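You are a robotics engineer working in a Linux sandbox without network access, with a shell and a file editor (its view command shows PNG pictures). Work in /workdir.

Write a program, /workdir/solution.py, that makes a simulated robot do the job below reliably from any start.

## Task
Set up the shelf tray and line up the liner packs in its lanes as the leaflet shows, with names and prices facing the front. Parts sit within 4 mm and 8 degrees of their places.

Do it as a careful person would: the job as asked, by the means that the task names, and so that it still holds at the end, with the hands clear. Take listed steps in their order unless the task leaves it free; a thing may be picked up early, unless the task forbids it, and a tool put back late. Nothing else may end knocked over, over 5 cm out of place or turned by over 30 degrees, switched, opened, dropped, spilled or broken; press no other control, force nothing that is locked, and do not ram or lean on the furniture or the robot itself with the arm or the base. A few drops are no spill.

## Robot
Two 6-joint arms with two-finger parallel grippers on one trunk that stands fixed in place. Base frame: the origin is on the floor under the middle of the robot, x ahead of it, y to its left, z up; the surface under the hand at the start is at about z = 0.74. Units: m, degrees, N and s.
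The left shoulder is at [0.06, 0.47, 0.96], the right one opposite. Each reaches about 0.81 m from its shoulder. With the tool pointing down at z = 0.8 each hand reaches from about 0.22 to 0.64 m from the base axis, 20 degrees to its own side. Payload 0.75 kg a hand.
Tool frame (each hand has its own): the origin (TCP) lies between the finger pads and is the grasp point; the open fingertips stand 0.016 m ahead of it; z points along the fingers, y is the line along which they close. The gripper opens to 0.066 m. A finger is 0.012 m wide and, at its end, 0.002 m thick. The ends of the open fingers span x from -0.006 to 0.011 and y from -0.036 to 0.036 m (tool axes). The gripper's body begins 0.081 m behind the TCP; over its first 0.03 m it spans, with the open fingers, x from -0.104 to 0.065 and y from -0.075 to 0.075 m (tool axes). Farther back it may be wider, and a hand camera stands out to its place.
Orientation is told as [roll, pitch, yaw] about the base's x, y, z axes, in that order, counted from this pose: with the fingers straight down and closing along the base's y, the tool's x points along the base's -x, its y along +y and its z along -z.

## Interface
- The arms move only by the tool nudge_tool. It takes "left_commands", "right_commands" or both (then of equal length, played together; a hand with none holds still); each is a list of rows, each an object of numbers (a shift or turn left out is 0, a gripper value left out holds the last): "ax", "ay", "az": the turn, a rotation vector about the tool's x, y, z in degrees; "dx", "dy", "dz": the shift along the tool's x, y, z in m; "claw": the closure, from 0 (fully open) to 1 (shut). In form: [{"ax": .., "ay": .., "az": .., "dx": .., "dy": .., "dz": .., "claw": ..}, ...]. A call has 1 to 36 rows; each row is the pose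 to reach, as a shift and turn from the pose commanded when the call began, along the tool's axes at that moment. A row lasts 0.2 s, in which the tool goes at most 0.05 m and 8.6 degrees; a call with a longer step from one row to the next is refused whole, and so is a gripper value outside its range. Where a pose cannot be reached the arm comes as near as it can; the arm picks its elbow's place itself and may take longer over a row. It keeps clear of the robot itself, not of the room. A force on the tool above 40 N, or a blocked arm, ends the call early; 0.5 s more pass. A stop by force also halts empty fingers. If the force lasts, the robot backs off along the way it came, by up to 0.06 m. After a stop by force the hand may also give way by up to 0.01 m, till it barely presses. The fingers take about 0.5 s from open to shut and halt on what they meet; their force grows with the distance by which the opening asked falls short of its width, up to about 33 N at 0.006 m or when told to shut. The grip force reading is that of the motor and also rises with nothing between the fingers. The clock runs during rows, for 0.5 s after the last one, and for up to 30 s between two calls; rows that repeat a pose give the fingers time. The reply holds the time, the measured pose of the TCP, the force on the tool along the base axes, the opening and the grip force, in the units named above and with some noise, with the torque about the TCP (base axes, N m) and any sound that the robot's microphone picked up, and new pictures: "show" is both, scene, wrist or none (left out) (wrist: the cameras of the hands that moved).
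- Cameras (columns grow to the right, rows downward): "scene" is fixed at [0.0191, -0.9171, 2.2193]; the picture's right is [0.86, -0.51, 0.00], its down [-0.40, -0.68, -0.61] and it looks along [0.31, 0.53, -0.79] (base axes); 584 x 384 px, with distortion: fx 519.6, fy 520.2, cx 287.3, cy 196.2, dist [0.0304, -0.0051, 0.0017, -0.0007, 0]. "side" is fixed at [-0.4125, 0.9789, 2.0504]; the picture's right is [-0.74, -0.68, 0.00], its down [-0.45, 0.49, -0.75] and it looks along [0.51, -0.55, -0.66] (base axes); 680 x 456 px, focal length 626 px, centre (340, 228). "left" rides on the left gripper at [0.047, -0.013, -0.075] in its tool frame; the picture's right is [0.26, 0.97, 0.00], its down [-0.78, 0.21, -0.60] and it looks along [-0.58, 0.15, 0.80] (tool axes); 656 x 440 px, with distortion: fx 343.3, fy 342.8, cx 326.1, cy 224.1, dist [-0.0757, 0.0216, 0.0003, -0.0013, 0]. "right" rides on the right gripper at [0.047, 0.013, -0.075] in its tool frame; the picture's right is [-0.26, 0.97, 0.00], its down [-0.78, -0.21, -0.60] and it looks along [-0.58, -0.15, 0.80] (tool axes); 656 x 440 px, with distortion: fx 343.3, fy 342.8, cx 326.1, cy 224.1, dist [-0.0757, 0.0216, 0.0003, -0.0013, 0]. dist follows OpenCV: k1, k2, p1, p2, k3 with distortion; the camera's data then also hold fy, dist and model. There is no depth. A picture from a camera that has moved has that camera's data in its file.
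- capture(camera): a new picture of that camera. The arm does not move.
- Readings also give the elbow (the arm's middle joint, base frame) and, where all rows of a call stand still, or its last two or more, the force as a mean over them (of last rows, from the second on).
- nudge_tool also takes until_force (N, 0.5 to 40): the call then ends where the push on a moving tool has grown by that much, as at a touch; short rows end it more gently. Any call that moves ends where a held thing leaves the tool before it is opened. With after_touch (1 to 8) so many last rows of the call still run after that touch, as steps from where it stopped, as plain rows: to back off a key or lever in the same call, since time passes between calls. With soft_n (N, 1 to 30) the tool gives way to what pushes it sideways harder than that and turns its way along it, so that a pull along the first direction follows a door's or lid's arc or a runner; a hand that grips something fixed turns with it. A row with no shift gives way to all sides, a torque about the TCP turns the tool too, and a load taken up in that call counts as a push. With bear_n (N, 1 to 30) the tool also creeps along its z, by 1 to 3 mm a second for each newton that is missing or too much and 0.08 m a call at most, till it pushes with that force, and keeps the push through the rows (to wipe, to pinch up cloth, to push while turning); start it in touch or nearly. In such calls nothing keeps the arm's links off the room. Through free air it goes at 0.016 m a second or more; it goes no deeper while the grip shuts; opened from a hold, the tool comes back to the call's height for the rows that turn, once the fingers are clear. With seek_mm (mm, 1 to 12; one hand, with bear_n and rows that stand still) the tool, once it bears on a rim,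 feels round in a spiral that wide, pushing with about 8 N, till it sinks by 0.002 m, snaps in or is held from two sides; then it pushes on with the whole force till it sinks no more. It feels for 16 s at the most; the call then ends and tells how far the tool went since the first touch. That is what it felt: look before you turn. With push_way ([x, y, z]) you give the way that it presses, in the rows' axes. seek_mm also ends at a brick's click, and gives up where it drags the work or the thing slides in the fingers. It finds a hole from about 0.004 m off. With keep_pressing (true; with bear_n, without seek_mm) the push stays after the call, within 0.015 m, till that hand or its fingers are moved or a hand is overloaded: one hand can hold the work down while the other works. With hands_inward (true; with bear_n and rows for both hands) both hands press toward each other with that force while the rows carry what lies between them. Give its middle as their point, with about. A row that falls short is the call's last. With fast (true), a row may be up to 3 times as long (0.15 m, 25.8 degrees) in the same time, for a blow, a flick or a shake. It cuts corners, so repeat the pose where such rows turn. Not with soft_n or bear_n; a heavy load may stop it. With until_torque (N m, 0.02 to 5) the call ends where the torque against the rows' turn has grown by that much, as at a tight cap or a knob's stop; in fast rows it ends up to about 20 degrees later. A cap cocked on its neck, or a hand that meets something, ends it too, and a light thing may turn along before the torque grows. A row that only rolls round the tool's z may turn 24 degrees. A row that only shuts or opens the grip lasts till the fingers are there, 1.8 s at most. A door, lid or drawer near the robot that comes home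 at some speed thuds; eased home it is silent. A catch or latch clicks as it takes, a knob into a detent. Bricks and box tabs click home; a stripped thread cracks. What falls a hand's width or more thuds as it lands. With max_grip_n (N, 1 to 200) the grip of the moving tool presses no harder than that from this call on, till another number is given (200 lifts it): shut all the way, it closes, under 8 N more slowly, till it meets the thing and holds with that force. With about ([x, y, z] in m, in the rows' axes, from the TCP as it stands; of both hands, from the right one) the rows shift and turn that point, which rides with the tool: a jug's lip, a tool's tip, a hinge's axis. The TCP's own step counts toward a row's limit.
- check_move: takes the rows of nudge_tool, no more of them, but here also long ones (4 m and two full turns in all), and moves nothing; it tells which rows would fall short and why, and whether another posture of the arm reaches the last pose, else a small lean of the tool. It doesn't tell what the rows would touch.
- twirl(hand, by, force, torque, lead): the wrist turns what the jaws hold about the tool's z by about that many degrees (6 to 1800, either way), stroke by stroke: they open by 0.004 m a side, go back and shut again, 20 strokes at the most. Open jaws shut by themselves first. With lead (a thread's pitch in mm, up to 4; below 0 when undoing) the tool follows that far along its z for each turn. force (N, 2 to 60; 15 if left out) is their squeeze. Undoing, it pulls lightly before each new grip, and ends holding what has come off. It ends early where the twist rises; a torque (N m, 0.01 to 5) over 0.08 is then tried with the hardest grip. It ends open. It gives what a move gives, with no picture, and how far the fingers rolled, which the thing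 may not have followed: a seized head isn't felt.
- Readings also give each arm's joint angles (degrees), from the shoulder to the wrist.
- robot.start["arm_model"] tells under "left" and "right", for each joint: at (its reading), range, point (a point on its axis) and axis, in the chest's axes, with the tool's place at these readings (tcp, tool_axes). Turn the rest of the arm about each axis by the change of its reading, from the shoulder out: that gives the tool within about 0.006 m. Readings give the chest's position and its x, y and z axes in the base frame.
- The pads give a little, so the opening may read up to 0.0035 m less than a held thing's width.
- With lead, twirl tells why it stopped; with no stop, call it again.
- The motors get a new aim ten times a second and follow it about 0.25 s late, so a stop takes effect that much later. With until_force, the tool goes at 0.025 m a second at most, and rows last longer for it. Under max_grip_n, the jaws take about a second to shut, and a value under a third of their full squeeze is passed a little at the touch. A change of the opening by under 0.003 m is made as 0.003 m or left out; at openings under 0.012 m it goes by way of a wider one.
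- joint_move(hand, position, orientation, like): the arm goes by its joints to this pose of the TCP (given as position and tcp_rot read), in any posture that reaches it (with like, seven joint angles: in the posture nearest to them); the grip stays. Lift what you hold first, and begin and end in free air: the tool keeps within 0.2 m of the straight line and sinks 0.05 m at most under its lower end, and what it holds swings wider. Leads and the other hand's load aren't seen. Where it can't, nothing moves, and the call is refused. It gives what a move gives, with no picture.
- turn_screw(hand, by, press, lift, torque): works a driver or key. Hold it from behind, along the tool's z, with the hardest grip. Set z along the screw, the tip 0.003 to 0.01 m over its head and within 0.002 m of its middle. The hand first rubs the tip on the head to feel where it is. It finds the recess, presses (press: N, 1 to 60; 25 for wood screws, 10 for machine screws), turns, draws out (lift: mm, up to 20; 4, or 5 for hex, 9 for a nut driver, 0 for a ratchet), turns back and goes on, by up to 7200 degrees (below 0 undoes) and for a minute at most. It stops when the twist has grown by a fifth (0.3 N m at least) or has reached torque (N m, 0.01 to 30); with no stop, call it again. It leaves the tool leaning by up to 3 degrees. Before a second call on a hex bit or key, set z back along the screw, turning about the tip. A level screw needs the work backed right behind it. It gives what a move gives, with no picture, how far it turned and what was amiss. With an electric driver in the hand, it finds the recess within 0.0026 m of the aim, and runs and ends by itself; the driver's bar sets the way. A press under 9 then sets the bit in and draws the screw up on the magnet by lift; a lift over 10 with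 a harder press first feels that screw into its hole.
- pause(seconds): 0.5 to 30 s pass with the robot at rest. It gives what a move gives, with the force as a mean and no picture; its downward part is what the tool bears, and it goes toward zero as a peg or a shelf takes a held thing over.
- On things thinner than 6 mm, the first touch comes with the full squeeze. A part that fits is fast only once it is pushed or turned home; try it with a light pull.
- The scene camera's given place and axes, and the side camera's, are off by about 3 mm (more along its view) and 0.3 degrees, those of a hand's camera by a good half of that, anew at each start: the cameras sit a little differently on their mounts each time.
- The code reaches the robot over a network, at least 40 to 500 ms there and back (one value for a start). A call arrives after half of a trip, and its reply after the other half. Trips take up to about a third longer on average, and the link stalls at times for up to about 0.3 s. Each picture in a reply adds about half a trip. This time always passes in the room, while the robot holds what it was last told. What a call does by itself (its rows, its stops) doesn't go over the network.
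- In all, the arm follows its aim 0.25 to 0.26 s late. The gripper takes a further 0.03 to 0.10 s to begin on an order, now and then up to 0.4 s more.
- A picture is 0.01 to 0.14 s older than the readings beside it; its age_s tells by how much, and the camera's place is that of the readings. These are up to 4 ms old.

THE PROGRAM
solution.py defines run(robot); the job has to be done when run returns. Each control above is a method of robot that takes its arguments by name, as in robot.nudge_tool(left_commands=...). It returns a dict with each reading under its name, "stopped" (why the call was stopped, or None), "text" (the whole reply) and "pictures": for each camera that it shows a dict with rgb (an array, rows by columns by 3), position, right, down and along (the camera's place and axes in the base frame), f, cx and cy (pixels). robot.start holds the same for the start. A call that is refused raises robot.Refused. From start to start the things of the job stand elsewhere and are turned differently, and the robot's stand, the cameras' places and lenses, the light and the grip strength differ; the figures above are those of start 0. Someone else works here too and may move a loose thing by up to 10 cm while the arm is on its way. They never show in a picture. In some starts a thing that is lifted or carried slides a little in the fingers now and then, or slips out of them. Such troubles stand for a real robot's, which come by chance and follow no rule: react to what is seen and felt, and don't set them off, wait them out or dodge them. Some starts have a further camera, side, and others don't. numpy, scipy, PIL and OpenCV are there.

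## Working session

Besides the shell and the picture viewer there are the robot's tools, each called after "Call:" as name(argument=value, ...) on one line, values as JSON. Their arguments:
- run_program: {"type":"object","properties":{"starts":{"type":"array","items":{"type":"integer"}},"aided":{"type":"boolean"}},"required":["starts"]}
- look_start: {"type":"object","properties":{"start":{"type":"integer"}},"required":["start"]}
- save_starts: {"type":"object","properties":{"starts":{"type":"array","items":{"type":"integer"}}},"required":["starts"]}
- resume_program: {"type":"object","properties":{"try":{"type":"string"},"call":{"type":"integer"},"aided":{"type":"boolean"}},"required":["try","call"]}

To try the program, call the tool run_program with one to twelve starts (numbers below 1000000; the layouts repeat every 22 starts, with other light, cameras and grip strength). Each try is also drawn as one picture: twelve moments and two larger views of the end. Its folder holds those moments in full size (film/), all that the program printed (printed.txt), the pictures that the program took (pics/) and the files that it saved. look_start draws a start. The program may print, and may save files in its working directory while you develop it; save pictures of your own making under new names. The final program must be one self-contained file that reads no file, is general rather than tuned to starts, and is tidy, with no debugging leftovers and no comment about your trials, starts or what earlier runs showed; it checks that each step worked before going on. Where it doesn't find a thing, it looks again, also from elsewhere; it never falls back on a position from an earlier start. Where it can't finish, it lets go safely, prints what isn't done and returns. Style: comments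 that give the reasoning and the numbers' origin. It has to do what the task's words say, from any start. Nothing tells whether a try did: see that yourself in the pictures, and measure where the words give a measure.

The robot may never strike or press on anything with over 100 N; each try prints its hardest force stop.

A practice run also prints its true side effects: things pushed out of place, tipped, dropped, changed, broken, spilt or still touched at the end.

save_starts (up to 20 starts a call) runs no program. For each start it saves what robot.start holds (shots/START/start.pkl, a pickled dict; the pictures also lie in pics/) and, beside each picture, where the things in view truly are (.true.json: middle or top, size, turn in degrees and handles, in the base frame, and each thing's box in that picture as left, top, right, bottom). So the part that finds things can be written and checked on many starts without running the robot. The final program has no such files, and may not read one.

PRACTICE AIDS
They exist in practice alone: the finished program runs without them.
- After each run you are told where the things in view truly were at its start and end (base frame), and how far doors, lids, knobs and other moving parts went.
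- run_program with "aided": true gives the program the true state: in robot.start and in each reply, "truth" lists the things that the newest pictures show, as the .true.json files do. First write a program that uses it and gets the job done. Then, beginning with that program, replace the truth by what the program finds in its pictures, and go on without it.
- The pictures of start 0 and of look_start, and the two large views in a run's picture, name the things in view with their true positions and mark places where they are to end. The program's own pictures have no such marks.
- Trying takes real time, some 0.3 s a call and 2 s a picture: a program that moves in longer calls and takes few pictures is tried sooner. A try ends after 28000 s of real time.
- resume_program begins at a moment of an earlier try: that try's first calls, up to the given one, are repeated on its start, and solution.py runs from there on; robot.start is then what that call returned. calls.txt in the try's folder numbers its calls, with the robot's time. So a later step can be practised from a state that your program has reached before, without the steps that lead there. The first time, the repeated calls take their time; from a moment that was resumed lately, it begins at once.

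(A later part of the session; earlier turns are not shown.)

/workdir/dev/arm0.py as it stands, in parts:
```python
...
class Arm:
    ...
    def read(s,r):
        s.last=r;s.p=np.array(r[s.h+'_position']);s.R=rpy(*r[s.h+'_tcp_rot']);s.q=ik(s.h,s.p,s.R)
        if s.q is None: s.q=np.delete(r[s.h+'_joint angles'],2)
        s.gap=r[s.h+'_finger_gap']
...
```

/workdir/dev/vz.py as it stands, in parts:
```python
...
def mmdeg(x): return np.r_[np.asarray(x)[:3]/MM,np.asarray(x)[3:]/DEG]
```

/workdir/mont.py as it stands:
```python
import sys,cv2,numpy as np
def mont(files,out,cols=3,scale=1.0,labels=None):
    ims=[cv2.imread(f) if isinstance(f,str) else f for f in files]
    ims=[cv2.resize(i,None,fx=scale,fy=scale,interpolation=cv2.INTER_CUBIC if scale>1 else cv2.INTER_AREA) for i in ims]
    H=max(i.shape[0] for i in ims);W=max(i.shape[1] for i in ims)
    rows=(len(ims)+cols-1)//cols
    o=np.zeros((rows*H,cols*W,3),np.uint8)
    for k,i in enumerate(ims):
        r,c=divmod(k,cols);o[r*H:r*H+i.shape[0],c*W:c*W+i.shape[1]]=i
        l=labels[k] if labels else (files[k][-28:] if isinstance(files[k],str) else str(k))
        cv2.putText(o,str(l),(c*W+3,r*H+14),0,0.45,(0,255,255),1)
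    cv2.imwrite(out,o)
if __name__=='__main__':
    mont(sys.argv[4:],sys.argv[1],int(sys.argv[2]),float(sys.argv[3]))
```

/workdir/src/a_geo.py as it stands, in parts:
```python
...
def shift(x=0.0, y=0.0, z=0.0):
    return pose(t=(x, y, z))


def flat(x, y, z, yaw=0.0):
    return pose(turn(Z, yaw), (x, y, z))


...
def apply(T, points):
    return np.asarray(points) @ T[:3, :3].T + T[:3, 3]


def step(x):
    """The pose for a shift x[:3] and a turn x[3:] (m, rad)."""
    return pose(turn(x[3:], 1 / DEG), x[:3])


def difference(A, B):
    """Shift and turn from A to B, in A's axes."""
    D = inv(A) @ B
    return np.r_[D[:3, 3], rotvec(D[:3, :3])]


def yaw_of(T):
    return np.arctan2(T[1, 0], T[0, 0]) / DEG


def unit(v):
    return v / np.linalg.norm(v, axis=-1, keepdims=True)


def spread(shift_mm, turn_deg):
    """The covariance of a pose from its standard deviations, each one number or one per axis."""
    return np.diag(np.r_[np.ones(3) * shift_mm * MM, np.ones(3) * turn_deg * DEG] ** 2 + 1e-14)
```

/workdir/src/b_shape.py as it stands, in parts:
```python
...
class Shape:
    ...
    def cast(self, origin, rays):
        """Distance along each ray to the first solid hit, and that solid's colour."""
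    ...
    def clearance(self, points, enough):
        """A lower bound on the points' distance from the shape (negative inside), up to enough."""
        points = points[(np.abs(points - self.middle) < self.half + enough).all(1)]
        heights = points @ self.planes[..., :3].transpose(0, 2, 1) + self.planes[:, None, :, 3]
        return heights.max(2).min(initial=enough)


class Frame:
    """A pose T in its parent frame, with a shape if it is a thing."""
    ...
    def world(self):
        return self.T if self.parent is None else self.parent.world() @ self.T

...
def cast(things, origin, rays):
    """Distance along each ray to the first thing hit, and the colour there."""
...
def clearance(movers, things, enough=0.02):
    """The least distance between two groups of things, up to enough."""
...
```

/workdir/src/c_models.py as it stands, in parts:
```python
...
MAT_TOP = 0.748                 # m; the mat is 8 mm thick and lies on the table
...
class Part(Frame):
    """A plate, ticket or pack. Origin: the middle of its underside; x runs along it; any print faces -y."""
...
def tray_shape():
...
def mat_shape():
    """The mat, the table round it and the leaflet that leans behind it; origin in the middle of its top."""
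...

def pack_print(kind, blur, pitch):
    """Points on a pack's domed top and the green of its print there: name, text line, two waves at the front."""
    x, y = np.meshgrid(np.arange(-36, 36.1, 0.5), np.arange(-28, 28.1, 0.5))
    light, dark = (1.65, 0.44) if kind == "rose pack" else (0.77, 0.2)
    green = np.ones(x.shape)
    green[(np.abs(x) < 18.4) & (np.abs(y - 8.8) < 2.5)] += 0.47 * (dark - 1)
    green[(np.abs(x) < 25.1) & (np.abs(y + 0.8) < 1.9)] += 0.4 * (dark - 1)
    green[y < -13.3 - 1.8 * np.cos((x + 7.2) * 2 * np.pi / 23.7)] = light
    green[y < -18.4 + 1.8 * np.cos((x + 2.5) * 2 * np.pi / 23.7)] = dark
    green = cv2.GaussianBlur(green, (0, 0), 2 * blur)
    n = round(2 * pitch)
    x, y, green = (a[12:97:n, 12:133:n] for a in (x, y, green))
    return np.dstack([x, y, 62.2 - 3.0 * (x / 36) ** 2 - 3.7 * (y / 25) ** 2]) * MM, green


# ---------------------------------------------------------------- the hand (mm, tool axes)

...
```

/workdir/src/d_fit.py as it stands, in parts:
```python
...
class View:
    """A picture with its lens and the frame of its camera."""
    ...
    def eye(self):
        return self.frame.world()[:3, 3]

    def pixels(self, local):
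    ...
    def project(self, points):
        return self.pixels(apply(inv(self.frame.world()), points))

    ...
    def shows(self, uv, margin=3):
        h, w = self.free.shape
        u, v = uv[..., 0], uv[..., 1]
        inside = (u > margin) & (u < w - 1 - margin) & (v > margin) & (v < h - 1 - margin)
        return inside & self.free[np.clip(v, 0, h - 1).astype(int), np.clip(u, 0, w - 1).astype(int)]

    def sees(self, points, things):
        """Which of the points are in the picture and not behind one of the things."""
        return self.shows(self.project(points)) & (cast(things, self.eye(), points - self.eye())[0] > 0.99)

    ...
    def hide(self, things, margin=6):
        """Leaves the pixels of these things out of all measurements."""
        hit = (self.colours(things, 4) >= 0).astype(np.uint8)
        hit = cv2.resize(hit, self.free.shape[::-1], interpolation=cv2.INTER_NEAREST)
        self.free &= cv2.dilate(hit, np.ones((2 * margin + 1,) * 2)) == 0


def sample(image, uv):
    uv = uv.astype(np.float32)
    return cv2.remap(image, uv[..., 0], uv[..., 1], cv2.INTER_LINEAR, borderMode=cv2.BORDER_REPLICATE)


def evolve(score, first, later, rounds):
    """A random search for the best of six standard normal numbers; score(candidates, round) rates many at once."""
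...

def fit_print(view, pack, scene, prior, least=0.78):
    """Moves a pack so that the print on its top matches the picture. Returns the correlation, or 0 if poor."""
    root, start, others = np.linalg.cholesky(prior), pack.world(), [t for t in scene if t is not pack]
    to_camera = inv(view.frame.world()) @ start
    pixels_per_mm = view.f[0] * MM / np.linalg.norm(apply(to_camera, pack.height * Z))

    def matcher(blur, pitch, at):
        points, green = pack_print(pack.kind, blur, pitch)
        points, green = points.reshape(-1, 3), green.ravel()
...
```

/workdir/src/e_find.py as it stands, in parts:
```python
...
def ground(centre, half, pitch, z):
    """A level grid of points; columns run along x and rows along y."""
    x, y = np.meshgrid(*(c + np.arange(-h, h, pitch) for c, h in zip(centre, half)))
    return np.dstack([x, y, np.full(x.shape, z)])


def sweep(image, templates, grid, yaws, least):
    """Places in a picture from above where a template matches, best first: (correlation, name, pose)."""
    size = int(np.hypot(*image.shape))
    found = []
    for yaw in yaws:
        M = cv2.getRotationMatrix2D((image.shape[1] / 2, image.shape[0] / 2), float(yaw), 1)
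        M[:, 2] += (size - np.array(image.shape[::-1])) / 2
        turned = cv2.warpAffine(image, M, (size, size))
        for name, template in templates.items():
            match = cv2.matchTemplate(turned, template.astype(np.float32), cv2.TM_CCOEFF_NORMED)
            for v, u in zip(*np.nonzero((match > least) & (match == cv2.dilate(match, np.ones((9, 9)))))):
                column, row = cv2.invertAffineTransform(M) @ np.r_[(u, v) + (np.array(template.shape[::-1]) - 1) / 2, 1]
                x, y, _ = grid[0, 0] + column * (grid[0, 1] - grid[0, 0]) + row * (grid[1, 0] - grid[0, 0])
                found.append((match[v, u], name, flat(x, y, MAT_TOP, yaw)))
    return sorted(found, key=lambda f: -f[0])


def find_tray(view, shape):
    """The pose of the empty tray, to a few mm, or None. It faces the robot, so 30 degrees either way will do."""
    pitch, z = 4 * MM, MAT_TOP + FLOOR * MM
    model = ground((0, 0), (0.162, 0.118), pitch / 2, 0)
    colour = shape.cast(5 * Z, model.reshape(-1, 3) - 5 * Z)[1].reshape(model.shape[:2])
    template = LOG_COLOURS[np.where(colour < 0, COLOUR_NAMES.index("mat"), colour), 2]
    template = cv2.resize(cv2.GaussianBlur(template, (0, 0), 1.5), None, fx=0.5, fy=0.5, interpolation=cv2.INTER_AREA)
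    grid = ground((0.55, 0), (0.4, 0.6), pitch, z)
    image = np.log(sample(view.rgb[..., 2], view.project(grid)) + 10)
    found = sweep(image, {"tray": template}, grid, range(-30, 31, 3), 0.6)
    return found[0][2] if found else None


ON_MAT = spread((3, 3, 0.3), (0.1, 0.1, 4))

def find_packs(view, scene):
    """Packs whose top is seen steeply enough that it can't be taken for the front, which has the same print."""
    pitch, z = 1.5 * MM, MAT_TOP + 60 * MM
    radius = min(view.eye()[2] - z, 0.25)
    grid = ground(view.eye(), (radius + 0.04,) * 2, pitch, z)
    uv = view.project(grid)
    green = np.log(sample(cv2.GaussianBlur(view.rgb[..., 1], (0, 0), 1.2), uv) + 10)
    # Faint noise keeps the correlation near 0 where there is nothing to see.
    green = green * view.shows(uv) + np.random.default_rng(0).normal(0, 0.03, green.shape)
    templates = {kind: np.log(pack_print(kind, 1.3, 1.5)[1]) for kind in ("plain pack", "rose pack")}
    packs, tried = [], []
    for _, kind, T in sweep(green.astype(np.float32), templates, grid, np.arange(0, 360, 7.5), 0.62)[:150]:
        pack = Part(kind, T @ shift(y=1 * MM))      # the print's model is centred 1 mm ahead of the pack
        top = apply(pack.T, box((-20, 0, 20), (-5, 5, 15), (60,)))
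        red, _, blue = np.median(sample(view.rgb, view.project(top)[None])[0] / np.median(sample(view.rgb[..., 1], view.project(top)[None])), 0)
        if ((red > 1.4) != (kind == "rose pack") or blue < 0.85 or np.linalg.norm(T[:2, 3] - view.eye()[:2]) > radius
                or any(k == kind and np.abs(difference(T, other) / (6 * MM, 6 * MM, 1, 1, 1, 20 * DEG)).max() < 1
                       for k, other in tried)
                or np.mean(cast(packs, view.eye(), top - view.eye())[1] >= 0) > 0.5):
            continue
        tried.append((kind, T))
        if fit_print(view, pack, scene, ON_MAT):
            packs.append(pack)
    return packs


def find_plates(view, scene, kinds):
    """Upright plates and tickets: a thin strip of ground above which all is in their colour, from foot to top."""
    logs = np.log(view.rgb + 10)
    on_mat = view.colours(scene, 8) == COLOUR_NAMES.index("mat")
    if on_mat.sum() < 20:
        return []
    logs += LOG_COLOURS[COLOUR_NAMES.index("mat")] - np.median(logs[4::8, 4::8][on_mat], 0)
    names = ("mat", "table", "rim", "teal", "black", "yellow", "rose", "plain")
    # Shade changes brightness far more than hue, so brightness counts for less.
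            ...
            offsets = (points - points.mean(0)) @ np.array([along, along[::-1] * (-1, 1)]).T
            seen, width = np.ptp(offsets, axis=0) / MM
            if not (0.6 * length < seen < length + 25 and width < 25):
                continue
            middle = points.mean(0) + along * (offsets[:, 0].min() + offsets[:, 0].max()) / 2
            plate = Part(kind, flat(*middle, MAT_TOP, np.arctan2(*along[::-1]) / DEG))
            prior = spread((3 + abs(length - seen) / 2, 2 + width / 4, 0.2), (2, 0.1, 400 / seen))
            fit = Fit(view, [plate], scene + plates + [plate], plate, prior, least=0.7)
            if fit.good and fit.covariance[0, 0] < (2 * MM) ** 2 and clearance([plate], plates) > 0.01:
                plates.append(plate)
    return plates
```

```bash
cd /workdir && python3 - <<'E'
s=open('src/e_find.py').read()
a=s.index('def find_tray');b=s.index('ON_MAT')
s=s[:a]+'''def find_tray(view, tray, scene):
    """Looks for the empty tray and moves it there. It faces the robot, so 30 degrees either way will do."""
    pitch = 4 * MM
    model = ground((0, 0), (0.162, 0.118), pitch / 2, 0)
    colour = tray.shape.cast(5 * Z, model.reshape(-1, 3) - 5 * Z)[1].reshape(model.shape[:2])
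    template = LOG_COLOURS[np.where(colour < 0, COLOUR_NAMES.index("mat"), colour), 2]
    template = cv2.resize(cv2.GaussianBlur(template, (0, 0), 1.5), None, fx=0.5, fy=0.5, interpolation=cv2.INTER_AREA)
    grid = ground((0.55, 0), (0.4, 0.6), pitch, MAT_TOP + FLOOR * MM)
    image = np.log(sample(view.rgb[..., 2], view.project(grid)) + 10)
    for _, _, tray.T in sweep(image, {"tray": template}, grid, range(-30, 31, 3), 0.45)[:12]:
        if Fit(view, [tray], scene, tray, spread((6, 6, 0.1), (0.01, 0.01, 2))).good:
            return True
    return False


'''+s[b:]
s=s.replace('''    for yaw in yaws:
        M =''','''    grain = np.random.default_rng(0).normal(0, 0.03, (size, size))      # keeps blank areas from matching
    for yaw in yaws:
        M =''').replace('''turned = cv2.warpAffine(image, M, (size, size))''','''turned = (cv2.warpAffine(image, M, (size, size), borderValue=float(np.median(image))) + grain).astype(np.float32)''')
s=s.replace('''    # Faint noise keeps the correlation near 0 where there is nothing to see.
    green = green * view.shows(uv) + np.random.default_rng(0).normal(0, 0.03, green.shape)
''','''    green[~view.shows(uv)] = np.median(green)
''').replace("green.astype(np.float32), templates","green, templates")
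open('src/e_find.py','w').write(s)
E
cat > dev/t23.py <<'E'
from vz import *
import kin
TS=tray_shape();MS=mat_shape()
for st in range(0):
    s=pickle.load(open(f'shots/{st}/start.pkl','rb'));tr=json.load(open(glob.glob(f'shots/{st}/**/*scene*.true.json',recursive=True)[0]))
    tr=tr if isinstance(tr,list) else tr['things']
    y0=[t['centre'][1] for t in tr if 'back plate' in t['name']][0]+.3135
    out=[]
    for c in('scene','side'):
        if c not in s['pictures']: continue
        tray=Frame(np.eye(4),None,TS);mat=Frame(shift(.002),tray,MS)
        v=View(s['pictures'][c]);t0=time.time();T=tray.T if not find_tray(v,tray,[tray,mat]) else tray.T
        out.append(np.r_[(T[:2,3]-(.55,y0))/MM,yaw_of(T)])
    print(st,out,round(time.time()-t0,2))
mounts=pickle.load(open('dev/mounts.pkl','rb'))
par,Ws,C=pickle.load(open('dev/t18.pkl','rb'))
for st in(0,5):
    L=pickle.load(open(f'runs/007_start{st}/log.pkl','rb'))
    packs=[t for t in {tuple(t['centre']):t for l in L for t in l[3].get('truth',[])}.values() if 'pack' in t['name']]
    tray=Frame(shift(.55,.05,MAT_TOP),None,TS);mat=Frame(shift(.552,.05,MAT_TOP),None,MS)
    for (s,H),i,W in Ws:
        if s!=st or i%2: continue
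        r=[r for t,h,qc,r in L if t=='cal' and h==H and h in r['pictures']][i]
        tool=Frame(W@shift(z=.1));v=View(r['pictures'][H],Frame(mounts[st,H],tool))
        v.hide([Frame(shift(y=s*r[H+'_finger_gap']/2),tool,sh) for s in(-1,1) for sh in FINGERS[s]])
        t0=time.time();P=find_packs(v,[tray,mat]);t1=time.time();Q=find_plates(v,[tray,mat],list(KINDS)[:5]);t2=time.time()
        o=[]
        for p in P:
            t=min(packs,key=lambda t:np.linalg.norm(t['centre'][:2]-p.T[:2,3]))
            o.append((p.kind[0]+t['name'][0],np.round(mmdeg(difference(flat(*t['centre'][:2],MAT_TOP,t['yaw']),p.T))[[0,1,5]],1).tolist()))
        print(st,H[0],i,round(t1-t0,1),round(t2-t1,1),o,[(p.kind[:7],np.round([*(p.T[:2,3]-(.55,.05))/MM,yaw_of(p.T)%180],1).tolist()) for p in Q])
E
python3 dev/t23.py
```

```text
0 l 0 1.1 0.8 [] [('plain t', [-137.3, 44.0, 90.0]), ('rose ti', [-132.6, -200.6, 89.9])]
0 l 2 1.1 0.4 [('rr', [0.3, -0.1, -1.1]), ('pr', [77.9, 25.9, -83.7])] []
0 l 4 1.3 0.7 [('rr', [-0.2, -0.0, 0.3]), ('pr', [220.2, -44.7, 91.4]), ('pr', [85.3, 36.7, -83.8])] [('divider', [36.8, -160.9, 179.7]), ('rose ti', [-133.0, -200.4, 90.1])]
0 l 6 1.0 0.5 [] [('plain t', [-103.1, 258.2, 31.2])]
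0 l 8 0.7 0.3 [] []
0 l 10 0.7 0.4 [('pp', [0.2, -0.1, -0.7]), ('pr', [69.4, 4.3, -88.8]), ('rr', [1.0, -0.5, -0.4])] []
0 l 12 0.9 0.3 [('pr', [66.6, -7.7, -88.2]), ('rr', [0.9, -0.1, -0.3])] []
0 l 14 1.2 1.0 [('pr', [223.5, 64.5, 96.5]), ('pr', [130.2, -8.0, 6.3]), ('rr', [22.7, -0.3, -2.4])] [('divider', [35.9, -211.2, 179.9]), ('divider', [35.9, -160.8, 0.0])]
0 l 16 0.6 0.4 [] []
0 l 18 2.0 0.4 [('rr', [0.3, -0.1, -0.2]), ('pr', [83.9, -15.5, -88.1]), ('pr', [217.0, -2.9, 91.4]), ('rr', [0.3, -0.6, -0.2]), ('pr', [217.9, -46.2, 91.5]), ('pp', [0.8, 6.7, 179.1])] []
0 l 20 2.7 0.6 [('pr', [96.2, 13.6, -87.9]), ('pp', [0.8, 0.5, -0.3]), ('rr', [-0.3, 0.1, 0.1]), ('pr', [97.2, -46.1, -89.1]), ('pp', [2.2, 7.6, 179.1])] []
0 l 22 1.7 0.3 [('pr', [111.4, -9.8, -88.3]), ('pr', [242.7, -42.3, 91.4])] []
0 l 24 2.1 0.6 [('pr', [73.5, 28.6, -88.7]), ('pr', [206.6, 3.2, 91.6]), ('pr', [206.2, 33.2, 91.5]), ('pp', [0.3, 0.5, 0.0])] []
0 l 26 1.2 0.7 [('pr', [54.8, 28.8, -88.6]), ('pp', [-0.2, 0.6, 1.1])] [('plain t', [97.8, 150.5, 94.5])]
0 r 0 0.1 0.3 [] []
0 r 2 1.7 0.6 [('pr', [222.4, 55.4, 96.8]), ('pr', [217.8, -75.3, -174.4])] [('back pl', [38.9, -318.3, 179.9]), ('divider', [36.7, -257.8, 179.7]), ('rose ti', [-132.5, -200.5, 90.1])]
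0 r 4 0.5 0.7 [('pr', [99.3, 31.8, -84.1]), ('pr', [223.8, 51.5, 96.8])] []
0 r 6 1.2 0.5 [('pr', [335.0, -74.5, -173.9]), ('pr', [376.9, -70.6, -174.1])] [('rose ti', [-132.2, -200.5, 90.2])]
0 r 8 0.4 0.5 [('pr', [283.6, -2.9, 91.0])] []
0 r 10 0.5 0.4 [('pr', [280.5, 12.5, 91.0])] []
0 r 12 2.8 0.4 [('pr', [244.1, -0.2, 91.1])] []
0 r 14 0.9 1.2 [('pr', [101.0, -17.5, -87.8]), ('pr', [226.4, -23.4, 91.6])] []
0 r 16 1.2 0.7 [('pr', [248.6, -38.1, 91.1])] []
0 r 18 0.2 0.3 [] []
0 r 20 0.7 0.3 [] []
0 r 22 1.7 0.6 [] [('back pl', [35.9, -315.6, 179.5]), ('rose ti', [-132.0, -200.4, 90.0])]
0 r 24 0.4 0.3 [] []
0 r 26 0.4 0.5 [('pr', [266.5, -32.4, 91.1])] []
5 l 0 1.1 0.6 [] [('plain t', [-166.3, 3.8, 89.9])]
5 l 2 1.3 0.3 [('rr', [0.3, -0.2, -0.8]), ('pr', [77.3, 40.5, -83.6])] []
5 l 4 1.2 0.4 [('rr', [-0.2, -0.0, 0.3]), ('pr', [220.8, -47.2, 91.6])] [('divider', [36.5, -160.7, 179.8]), ('rose ti', [-132.5, -200.6, 90.1])]
5 l 6 1.1 0.5 [] []
5 l 8 0.7 0.2 [] []
5 l 10 0.9 0.2 [('rr', [1.1, -0.5, -0.6]), ('pr', [69.7, 7.5, -88.5])] []
5 l 12 0.8 0.3 [('pr', [68.1, 1.2, -88.3]), ('rr', [0.9, -0.1, -0.5]), ('pr', [68.6, -49.7, -88.7])] []
5 l 14 1.2 0.7 [('pr', [225.2, 54.9, 96.5]), ('rr', [22.8, -0.4, -2.5])] [('divider', [35.3, -211.1, 179.8])]
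5 l 16 0.7 0.5 [] []
5 l 18 2.5 0.3 [('rr', [0.4, -0.1, -0.2]), ('pr', [84.2, -43.1, -88.7]), ('pr', [209.5, 74.7, 96.7]), ('rr', [0.5, -0.7, -0.1])] []
5 l 20 1.8 0.2 [('pr', [95.7, 28.2, -88.6]), ('pp', [-2.3, 8.5, 178.8]), ('pr', [97.2, -44.3, -89.1]), ('rr', [-0.2, -0.0, -0.1]), ('pp', [-86.5, -208.1, -58.0]), ('pp', [0.9, -0.4, 0.0])] []
5 l 22 1.7 0.5 [('pr', [111.8, -1.7, -88.3]), ('pr', [242.3, -37.3, 91.3]), ('pr', [106.8, 53.8, -83.9])] []
5 l 24 1.9 0.8 [('pp', [-0.9, 8.4, 179.7]), ('pr', [74.0, 26.2, -88.6]), ('pr', [205.8, -0.5, 91.6]), ('pr', [205.1, 45.3, 91.1]), ('rr', [0.2, -0.1, -0.3])] []
5 l 26 1.0 0.4 [('pr', [55.7, 32.0, -88.6]), ('pp', [-1.2, 8.8, 179.1])] []
5 r 0 0.1 0.4 [] []
5 r 2 1.7 0.6 [('pr', [224.3, 53.3, 96.8])] [('back pl', [38.2, -316.6, 179.9]), ('divider', [36.1, -256.3, 179.6]), ('rose ti', [-132.6, -200.3, 89.9])]
5 r 4 0.7 0.6 [('pr', [101.7, 29.0, -84.0]), ('pr', [225.1, 52.1, 96.7])] []
5 r 6 0.6 0.7 [('pr', [248.3, 47.3, 96.5])] []
5 r 8 0.4 0.5 [('pr', [283.8, -2.4, 90.9])] [('plain t', [95.4, -210.2, 179.9])]
5 r 10 0.4 0.2 [('pr', [283.4, 12.2, 91.2])] []
5 r 12 2.2 0.4 [('pr', [245.1, 2.5, 91.6])] []
5 r 14 1.0 0.6 [('pr', [228.0, -25.6, 91.6]), ('pr', [102.2, -9.4, -87.8])] []
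5 r 16 1.3 0.4 [('pr', [249.8, -31.4, 91.3])] []
5 r 18 0.3 0.3 [] []
5 r 20 0.6 0.5 [] []
5 r 22 2.2 0.7 [('pr', [264.7, 63.3, 96.4])] [('back pl', [37.9, -315.8, 0.1]), ('rose ti', [-132.3, -200.4, 90.0])]
5 r 24 0.5 0.2 [] []
5 r 26 0.7 0.6 [('pr', [267.3, -21.2, 90.9])] []
```

```bash
cd /workdir && python3 - <<'E'
s=open('src/c_models.py').read()
a=s.index('def pack_print');b=s.index('# ---------------------------------------------------------------- the hand')
s=s[:a]+'''PRINTS = {                      # the film, the light wave, the dark wave and lettering
    "plain pack": ((205, 220, 235), (125, 170, 215), (25, 75, 150)),
    "rose pack": ((230, 100, 150), (232, 175, 205), (125, 25, 65)),
}


def pack_print(kind, blur, pitch):
    """Points on a pack's domed top and their colours: the name, a line of text and two waves at the front."""
    x, y = np.meshgrid(np.arange(-36, 36.1, 0.5), np.arange(-28, 28.1, 0.5))
    film, light, dark = np.array(PRINTS[kind], float)
    rgb = np.ones(x.shape + (3,)) * film
    rgb[(np.abs(x) < 18.4) & (np.abs(y - 8.8) < 2.5)] += 0.47 * (dark - film)
    rgb[(np.abs(x) < 25.1) & (np.abs(y + 0.8) < 1.9)] += 0.4 * (dark - film)
    rgb[y < -13.3 - 1.8 * np.cos((x + 7.2) * 2 * np.pi / 23.7)] = light
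    rgb[y < -18.4 + 1.8 * np.cos((x + 2.5) * 2 * np.pi / 23.7)] = dark
    rgb = cv2.GaussianBlur(rgb, (0, 0), 2 * blur)
    n = round(2 * pitch)
    x, y, rgb = (a[12:97:n, 12:133:n] for a in (x, y, rgb))     # 6 mm clear of the rounded edges
    return np.dstack([x, y, 62.2 - 3.0 * (x / 36) ** 2 - 3.7 * (y / 25) ** 2]) * MM, rgb


def tint(kind, rgb):
    """How strongly pixels have the hue of a pack's print, whatever the light: blue over red, or red over green."""
    more, less = (2, 0) if kind == "plain pack" else (0, 1)
    return np.log((rgb[..., more] + 10) / (rgb[..., less] + 10))


'''+s[b:]
open('src/c_models.py','w').write(s)
s=open('src/d_fit.py').read()
a=s.index('def fit_print')
s=s[:a]+'''def fit_print(view, pack, scene, prior, least_seen=0.6):
    """Moves a pack so that the print on its top matches the picture. Returns the correlation, or 0 if poor."""
    root, start, others = np.linalg.cholesky(prior), pack.world(), [t for t in scene if t is not pack]
    to_camera = inv(view.frame.world()) @ start
    pixels_per_mm = view.f[0] * MM / np.linalg.norm(apply(to_camera, pack.height * Z))

    def matcher(blur, pitch, at, channel):
        points, rgb = (a.reshape(-1, 3) for a in pack_print(pack.kind, blur, pitch))
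        seen = view.sees(apply(start @ step(root @ at), points), others)
        if seen.mean() < least_seen:
            return None
        points, expected = points[seen], channel(rgb[seen])
        image = channel(cv2.GaussianBlur(view.rgb, (0, 0), 0.8 * blur * pixels_per_mm))
        # Light falls unevenly on the dome: plain slopes are taken out of both picture and print.
        slopes = np.linalg.qr(np.c_[np.ones(len(points)), points[:, :2]])[0]
        expected = unit(expected - slopes @ (slopes.T @ expected))

        def compare(candidates):
            x = candidates @ root.T
            moved = points @ Rotation.from_rotvec(x[:, 3:]).as_matrix().transpose(0, 2, 1) + x[:, None, :3]
            values = sample(image, view.pixels(apply(to_camera, moved))).astype(float)
            return unit(values - values @ slopes @ slopes.T + 1e-9), expected
        return compare

    # Hue tells the print from other edges; green, which is sharper, then places it.
    by_hue = matcher(2.0, 3.0, np.zeros(6), lambda rgb: tint(pack.kind, rgb))
    if not by_hue:
        return 0
    found = evolve(lambda candidates, _: 200 * np.dot(*by_hue(candidates)), 800, 200, 8)
    by_green = matcher(1.2, 1.5, found, lambda rgb: rgb[..., 1])
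    if not by_green:
        return 0

    def residuals(candidates):
        values, expected = by_green(candidates)
        return np.c_[30 * (values - expected * (values @ expected)[:, None]), 0.25 * candidates]

    def slopes(z):
        return (residuals(z + 0.03 * np.eye(6)) - residuals(z - 0.03 * np.eye(6))).T / 0.06

    # The loss discounts highlights on the film.
    found = least_squares(lambda z: residuals(z[None])[0], found, slopes, loss="soft_l1", f_scale=0.3, max_nfev=15).x
    match = np.mean([np.dot(*compare(found[None]))[0] for compare in (by_hue, by_green)])
    if match < 0.75:
        return 0
    pack.put(start @ step(root @ found), pack.parent)
    return match
'''
open('src/d_fit.py','w').write(s)
s=open('src/e_find.py').read()
a=s.index('def sweep');b=s.index('def find_tray')
s=s[:a]+'''def sweep(image, template, grid, yaws, least):
    """Places in a picture from above where a template matches, best first: (correlation, pose on the mat)."""
    size, found = int(np.hypot(*image.shape)), []
    grain = np.random.default_rng(0).normal(0, 0.25 * template.std(), (size, size))    # faint patterns mustn't match
    for yaw in yaws:
        M = cv2.getRotationMatrix2D((image.shape[1] / 2, image.shape[0] / 2), float(yaw), 1)
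        M[:, 2] += (size - np.array(image.shape[::-1])) / 2
        turned = cv2.warpAffine(image, M, (size, size), borderValue=float(np.median(image))) + grain
        match = cv2.matchTemplate(turned.astype(np.float32), template.astype(np.float32), cv2.TM_CCOEFF_NORMED)
        for v, u in zip(*np.nonzero((match > least) & (match == cv2.dilate(match, np.ones((9, 9)))))):
            column, row = cv2.invertAffineTransform(M) @ np.r_[(u, v) + (np.array(template.shape[::-1]) - 1) / 2, 1]
            x, y, _ = grid[0, 0] + column * (grid[0, 1] - grid[0, 0]) + row * (grid[1, 0] - grid[0, 0])
            found.append((match[v, u], flat(x, y, MAT_TOP, yaw)))
    return sorted(found, key=lambda f: -f[0])


'''+s[b:]
s=s.replace('''for _, _, tray.T in sweep(image, {"tray": template}, grid''','''for _, tray.T in sweep(image, template, grid''')
a=s.index('def find_packs');b=s.index('def find_plates')
s=s[:a]+'''def find_packs(view, scene):
    """Packs whose top is seen steeply enough that it can't be taken for the front, which has the same print."""
    z = MAT_TOP + 60 * MM
    radius = min(view.eye()[2] - z, 0.25)
    grid = ground(view.eye(), (radius + 0.04,) * 2, 1.5 * MM, z)
    uv, candidates, packs = view.project(grid), [], []
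    for kind in PRINTS:
        image = tint(kind, sample(view.rgb, uv)) * view.shows(uv)
        template = tint(kind, pack_print(kind, 1.3, 1.5)[1])
        for match, T in sweep(image, template, grid, np.arange(0, 360, 7.5), 0.6)[:40]:
            candidates.append((match, Part(kind, T @ shift(y=1 * MM))))     # the print's middle is 1 mm ahead
    for _, pack in sorted(candidates, key=lambda c: -c[0]):
        top = apply(pack.T, box((-20, 0, 20), (-15, 0, 15), (60,)))
        known = np.mean(cast(packs, view.eye(), top - view.eye())[1] >= 0) > 0.6
        rosy = np.median(tint("rose pack", sample(view.rgb, view.project(top)[None]))) > 0.3
        if (not known and rosy == (pack.kind == "rose pack") and np.linalg.norm((pack.T[:3, 3] - view.eye())[:2]) < radius
                and fit_print(view, pack, scene, ON_MAT, least_seen=0.9)):
            packs.append(pack)
    return packs


def turn_to_print(view, ticket):
    """Whether the face in view shows a price, dark between blank margins; if so, makes that face the ticket's -y."""
    sight = unit(apply(inv(ticket.T), view.eye()))
    face = np.sign(sight[1]) * 1.5
    price, margins = (np.mean(sample(view.rgb[..., 1], view.project(apply(ticket.T, box(x, (face,), range(14, 21))))[None]))
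                      for x in (range(-10, 11), (-22, -20, -18, 18, 20, 22)))
    if abs(sight[1]) < 0.25 or price > 0.85 * margins:
        return False
    ticket.T = ticket.T @ flat(0, 0, 0, 180 * (face > 0))
    return True


'''+s[b:]
s=s.replace('''            if fit.good and fit.covariance[0, 0] < (2 * MM) ** 2 and clearance([plate], plates) > 0.01:
''','''            if (fit.good and fit.covariance[0, 0] < (2 * MM) ** 2 and clearance([plate], plates) > 0.01
                    and (not kind.endswith("ticket") or turn_to_print(view, plate))):
''')
open('src/e_find.py','w').write(s)
E
sed -i 's/yaw_of(p.T)%180/yaw_of(p.T)/; s/range(0)/range(20)/' dev/t23.py; python3 dev/t23.py | grep -v '\[\] \[\]'
```

```text
0 [array([-9.16,  5.48,  0.24]), array([-216. , -486.5,    0. ])] 1.57
1 [array([-0.77,  2.47, -0.35]), array([-246.  ,  -92.68,   12.  ])] 1.61
2 [array([-219.82,  467.87,    9.  ]), array([ 0.68, -1.17,  0.16])] 0.23
3 [array([-0.21,  4.02,  0.11]), array([-1.98, -0.75, -0.34])] 0.23
4 [array([ 4.42,  2.11, -0.13]), array([-256.31,   54.81,  -18.  ])] 1.72
5 [array([-6.08, -0.45,  0.08]), array([-246.08, -488.78,  -15.  ])] 1.82
6 [array([-6.97,  5.96,  0.01]), array([-4.61, -5.04, -0.14])] 0.23
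7 [array([-0.34,  0.3 , -0.13]), array([-3.57,  3.73,  0.05])] 0.23
8 [array([ 303.23, -123.97,    9.  ]), array([-0.01, -3.22, -0.09])] 0.23
9 [array([3.4 , 3.6 , 0.11]), array([-3.93, -0.89,  0.02])] 0.26
10 [array([-3.97, 12.24, -0.09]), array([300. , -77.5,   0. ])] 1.85
11 [array([0.1 , 3.81, 0.4 ]), array([ 0.65, -3.99, -0.01])] 0.25
12 [array([-9.97,  0.72,  0.08]), array([-239.37,   77.81,   18.  ])] 1.33
13 [array([-254.13, -199.36,   18.  ]), array([-256. ,   58.5,    0. ])] 1.79
14 [array([-2.75, -2.78,  0.14]), array([-0.5 , -4.  ,  0.15])] 0.24
15 [array([-251.67,   98.52,  -21.  ]), array([ 0.58,  0.66, -0.11])] 0.24
16 [array([3.72, 2.67, 0.33]), array([-222.25, -378.45,  -30.  ])] 1.71
17 [array([ 7.92, -5.46, -0.08]), array([-243.03,   64.21,  -21.  ])] 1.57
18 [array([ 292.91, -220.13,   -3.  ]), array([0.97, 6.32, 0.09])] 0.22
19 [array([-220.84, -195.33,   15.  ]), array([-0.3 , -0.2 , -0.05])] 0.25
0 l 0 0.5 0.9 [] [('rose ti', [-132.6, -200.6, -90.1])]
0 l 2 0.8 0.4 [('rr', [0.4, -0.1, -1.1])] []
0 l 4 0.9 0.8 [('rr', [0.1, -0.2, 0.1]), ('pr', [155.9, -86.2, -173.6])] [('divider', [36.8, -160.9, 179.7]), ('rose ti', [-133.0, -200.4, -89.9])]
0 l 10 0.8 0.5 [('pp', [0.1, -0.1, -0.6]), ('rr', [1.1, -0.6, -0.5])] []
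0 l 12 0.4 0.4 [('rr', [0.9, -0.2, -0.4])] []
0 l 14 1.6 1.0 [] [('divider', [35.9, -211.2, 179.9]), ('divider', [35.9, -160.8, -180.0])]
0 l 18 1.4 0.5 [('rr', [0.3, -0.0, -0.2]), ('pr', [197.5, -57.2, -174.0]), ('rr', [0.3, -0.6, -0.1]), ('pr', [245.7, -50.5, -171.6])] []
0 l 20 1.9 0.7 [('pp', [0.8, 0.5, -0.1]), ('rr', [-0.2, 0.1, 0.1]), ('pr', [180.2, -46.8, -175.0])] []
0 l 24 1.9 0.7 [('pp', [0.4, 0.5, -0.0]), ('pr', [156.2, -33.6, -175.4]), ('pr', [192.0, -29.0, -173.5]), ('pr', [110.9, -36.7, -174.4]), ('rr', [0.1, -0.2, -0.1])] []
0 l 26 0.5 0.8 [('pp', [-0.2, 0.6, 0.9])] []
0 r 2 0.8 0.7 [('pr', [219.2, -74.6, -173.8])] [('back pl', [38.9, -318.3, 179.9]), ('divider', [36.7, -257.8, 179.7])]
0 r 6 0.8 0.6 [] [('rose ti', [-132.2, -200.5, -89.8])]
0 r 12 1.3 0.5 [('pr', [223.1, -38.1, -173.9])] []
0 r 22 1.9 0.7 [] [('back pl', [35.9, -315.6, 179.5])]
5 l 4 0.7 0.4 [('rr', [0.0, -0.1, 0.1]), ('pr', [164.8, -84.8, -173.9])] [('divider', [36.5, -160.7, 179.8]), ('rose ti', [-132.5, -200.6, -89.9])]
5 l 10 0.6 0.3 [('rr', [1.2, -0.5, -0.6])] []
5 l 12 0.4 0.4 [('rr', [1.0, -0.3, -0.5])] []
5 l 14 2.0 0.8 [] [('divider', [35.3, -211.1, 179.8])]
5 l 18 1.3 0.3 [('rr', [0.5, -0.2, -0.2]), ('rr', [0.6, -0.7, -0.1]), ('pr', [192.2, -56.6, -174.7])] []
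5 l 20 1.3 0.2 [('pp', [-0.1, 0.6, -0.2]), ('pr', [184.2, -44.9, -174.3]), ('rr', [-0.1, -0.1, -0.1])] []
5 l 24 1.4 0.9 [('pp', [1.1, 0.1, 0.2]), ('pr', [184.6, -27.8, -176.6]), ('pr', [144.3, -32.0, -172.6]), ('rr', [0.2, -0.2, -0.2])] []
5 l 26 0.5 0.3 [('pp', [0.9, 0.2, -0.7])] []
5 r 2 0.6 0.6 [('pr', [218.6, -73.3, -174.3])] [('back pl', [38.2, -316.6, 179.9]), ('divider', [36.1, -256.3, 179.6])]
5 r 12 1.6 0.4 [('pr', [206.5, -37.0, -176.4])] []
5 r 22 2.2 0.6 [('pr', [271.4, -61.1, -174.1])] [('back pl', [37.9, -315.8, -179.9])]
```

```bash
cd /workdir && python3 - <<'E'
s=open('src/d_fit.py').read()
s=s.replace('''    def matcher(blur, pitch, at, channel):''','''    def matcher(blur, pitch, at, channel, waves_only=False):''')
s=s.replace('''        slopes = np.linalg.qr(np.c_[np.ones(len(points)), points[:, :2]])[0]
''','''        across = points[:, 1:2] == np.unique(points[:, 1]) if waves_only else np.c_[np.ones(len(points)), points[:, 1]]
        slopes = np.linalg.qr(np.c_[across, points[:, 0]])[0]
''')
s=s.replace('''    match = np.mean([np.dot(*compare(found[None]))[0] for compare in (by_hue, by_green)])
    if match < 0.75:
        return 0
''','''    # A straight coloured edge can match the stripes of the print, but not what varies along them.
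    by_waves = matcher(1.2, 1.5, found, lambda rgb: tint(pack.kind, rgb), waves_only=True)
    hue, green, waves = (np.dot(*compare(found[None]))[0] for compare in (by_hue, by_green, by_waves))
    match = (hue + green) / 2
    pack.note = (hue, green, waves)
    if match < 0.7 or waves < 0.0:
        return 0
''')
open('src/d_fit.py','w').write(s)
E
sed -i 's/range(20)/range(0)/; s/,1).tolist()))$/,1).tolist(),np.round(p.note,2).tolist()))/; s/t2=time.time()/t2=time.time();Q=[]/; s/ or i%2//' dev/t23.py; python3 dev/t23.py | grep -o "('[pr][pr]'[^)]*)" | sort | awk '{print $1,$2,$5,$6,$7}' | tr -d "()[]'," | paste - - - -
```

```text
pr 178.5 0.71 0.81 0.0	rr 0.1 0.93 0.94 0.83	rr 0.4 0.96 0.98 0.91	Traceback (most recent call last):
  File "/workdir/dev/t23.py", line 26, in <module>
    t0=time.time();P=find_packs(v,[tray,mat]);t1=time.time();Q=find_plates(v,[tray,mat],list(KINDS)[:5]);t2=time.time();Q=[]
                     ~~~~~~~~~~^^^^^^^^^^^^^^
  File "/workdir/src/e_find.py", line 61, in find_packs
    and fit_print(view, pack, scene, ON_MAT, least_seen=0.9)):
        ~~~~~~~~~^^^^^^^^^^^^^^^^^^^^^^^^^^^^^^^^^^^^^^^^^^^
  File "/workdir/src/d_fit.py", line 268, in fit_print
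    hue, green, waves = (np.dot(*compare(found[None]))[0] for compare in (by_hue, by_green, by_waves))
    ^^^^^^^^^^^^^^^^^
  File "/workdir/src/d_fit.py", line 268, in <genexpr>
    hue, green, waves = (np.dot(*compare(found[None]))[0] for compare in (by_hue, by_green, by_waves))
                                 ~~~~~~~^^^^^^^^^^^^^
TypeError: 'NoneType' object is not callable
```

```bash
cd /workdir && sed -i 's/    hue, green, waves = (np.dot(\*compare(found\[None\]))\[0\] for compare in (by_hue, by_green, by_waves))/    hue, green, waves = (np.dot(*compare(found[None]))[0] if compare else 0 for compare in (by_hue, by_green, by_waves))/' src/d_fit.py; python3 dev/t23.py | grep -o "('[pr][pr]'[^)]*)" | sort | awk '{print $1,$2,$5,$6,$7}' | tr -d "()[]'," | paste - - - -
```

```text
pp -0.1 0.93 0.95 0.86	pp -0.1 0.88 0.92 0.64	pp -0.2 0.91 0.94 0.73	pp -0.2 0.89 0.93 0.72
pp -0.3 0.91 0.9 0.66	pp -0.8 0.82 0.94 0.8	pp -0.9 0.89 0.93 0.68	pp 0.1 0.92 0.94 0.7
pp 0.4 0.9 0.92 0.67	pp 0.7 0.91 0.97 0.89	pp 0.8 0.89 0.95 0.67	pp 0.9 0.87 0.92 0.79
pp 0.9 0.87 0.92 0.78	pp 1.0 0.88 0.95 0.74	pp 1.1 0.89 0.93 0.82	pp 1.7 0.82 0.62 0.07
pp 55.5 0.76 0.69 0.0	pr -11.3 0.64 0.77 0.1	pr 105.8 0.89 0.56 0.16	pr 109.0 0.91 0.58 0.06
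pr 121.3 0.73 0.71 0.06	pr 129.3 0.71 0.71 0.01	pr 129.4 0.87 0.62 0.09	pr 131.7 0.9 0.52 0.09
pr 136.3 0.7 0.71 0.03	pr 141.0 0.88 0.61 0.08	pr 142.2 0.72 0.7 0.01	pr 144.8 0.9 0.58 0.05
pr 156.2 0.89 0.7 0.1	pr 156.6 0.61 0.8 0.02	pr 174.7 0.75 0.74 0.05	pr 177.0 0.65 0.78 0.01
pr 178.5 0.71 0.81 0.0	pr 182.3 0.67 0.79 0.01	pr 182.8 0.9 0.6 0.05	pr 183.1 0.74 0.74 0.01
pr 184.2 0.8 0.7 0.11	pr 190.4 0.76 0.79 0.03	pr 190.8 0.73 0.7 0.05	pr 191.3 0.89 0.64 0.08
pr 192.0 0.91 0.69 0.14	pr 192.2 0.75 0.76 0.03	pr 194.9 0.91 0.7 0.1	pr 198.5 0.83 0.67 0.03
pr 201.6 0.71 0.81 0.02	pr 212.3 0.77 0.66 0.05	pr 217.6 0.73 0.8 0.01	pr 217.7 0.63 0.8 0.06
pr 218.2 0.81 0.68 0.03	pr 218.6 0.71 0.81 0.04	pr 219.1 0.73 0.8 0.03	pr 223.1 0.84 0.7 0.0
pr 230.2 0.76 0.73 0.07	pr 232.6 0.79 0.71 0.1	pr 246.2 0.84 0.64 0.06	pr 252.7 0.76 0.79 0.01
pr 253.3 0.78 0.69 0.01	pr 289.4 0.79 0.67 0.07	pr 291.7 0.75 0.72 0.02	pr 300.9 0.77 0.72 0.04
pr 310.8 0.75 0.73 0.09	pr 311.6 0.75 0.69 0.03	pr 313.8 0.78 0.68 0.06	pr 43.1 0.77 0.68 0.09
pr 59.9 0.7 0.74 0.03	pr 60.0 0.72 0.73 0.03	pr 73.6 0.91 0.54 0.05	pr 82.2 0.74 0.71 0.0
pr 83.6 0.74 0.72 0.01	pr 92.9 0.9 0.58 0.04	pr 97.9 0.68 0.73 0.02	rr -0.0 0.93 0.98 0.88
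rr -0.1 0.78 0.85 0.68	rr -0.2 0.77 0.9 0.65	rr -0.2 0.76 0.87 0.61	rr -0.2 0.8 0.82 0.67
rr -0.4 0.88 0.94 0.76	rr 0.0 0.91 0.94 0.8	rr 0.1 0.73 0.78 0.72	rr 0.1 0.93 0.94 0.83
rr 0.2 0.72 0.72 0.61	rr 0.2 0.73 0.82 0.73	rr 0.3 0.96 0.98 0.92	rr 0.3 0.79 0.86 0.74
rr 0.4 0.96 0.98 0.91	rr 0.5 0.96 0.98 0.93	rr 0.6 0.92 0.96 0.82	rr 0.6 0.8 0.91 0.77
rr 0.7 0.92 0.96 0.83	rr 0.8 0.92 0.94 0.81	rr 0.9 0.88 0.9 0.61	rr 1.0 0.87 0.91 0.62
rr 1.1 0.9 0.92 0.76	rr 1.1 0.86 0.88 0.53	rr 1.2 0.87 0.89 0.0	rr 1.2 0.87 0.89 0.56
```

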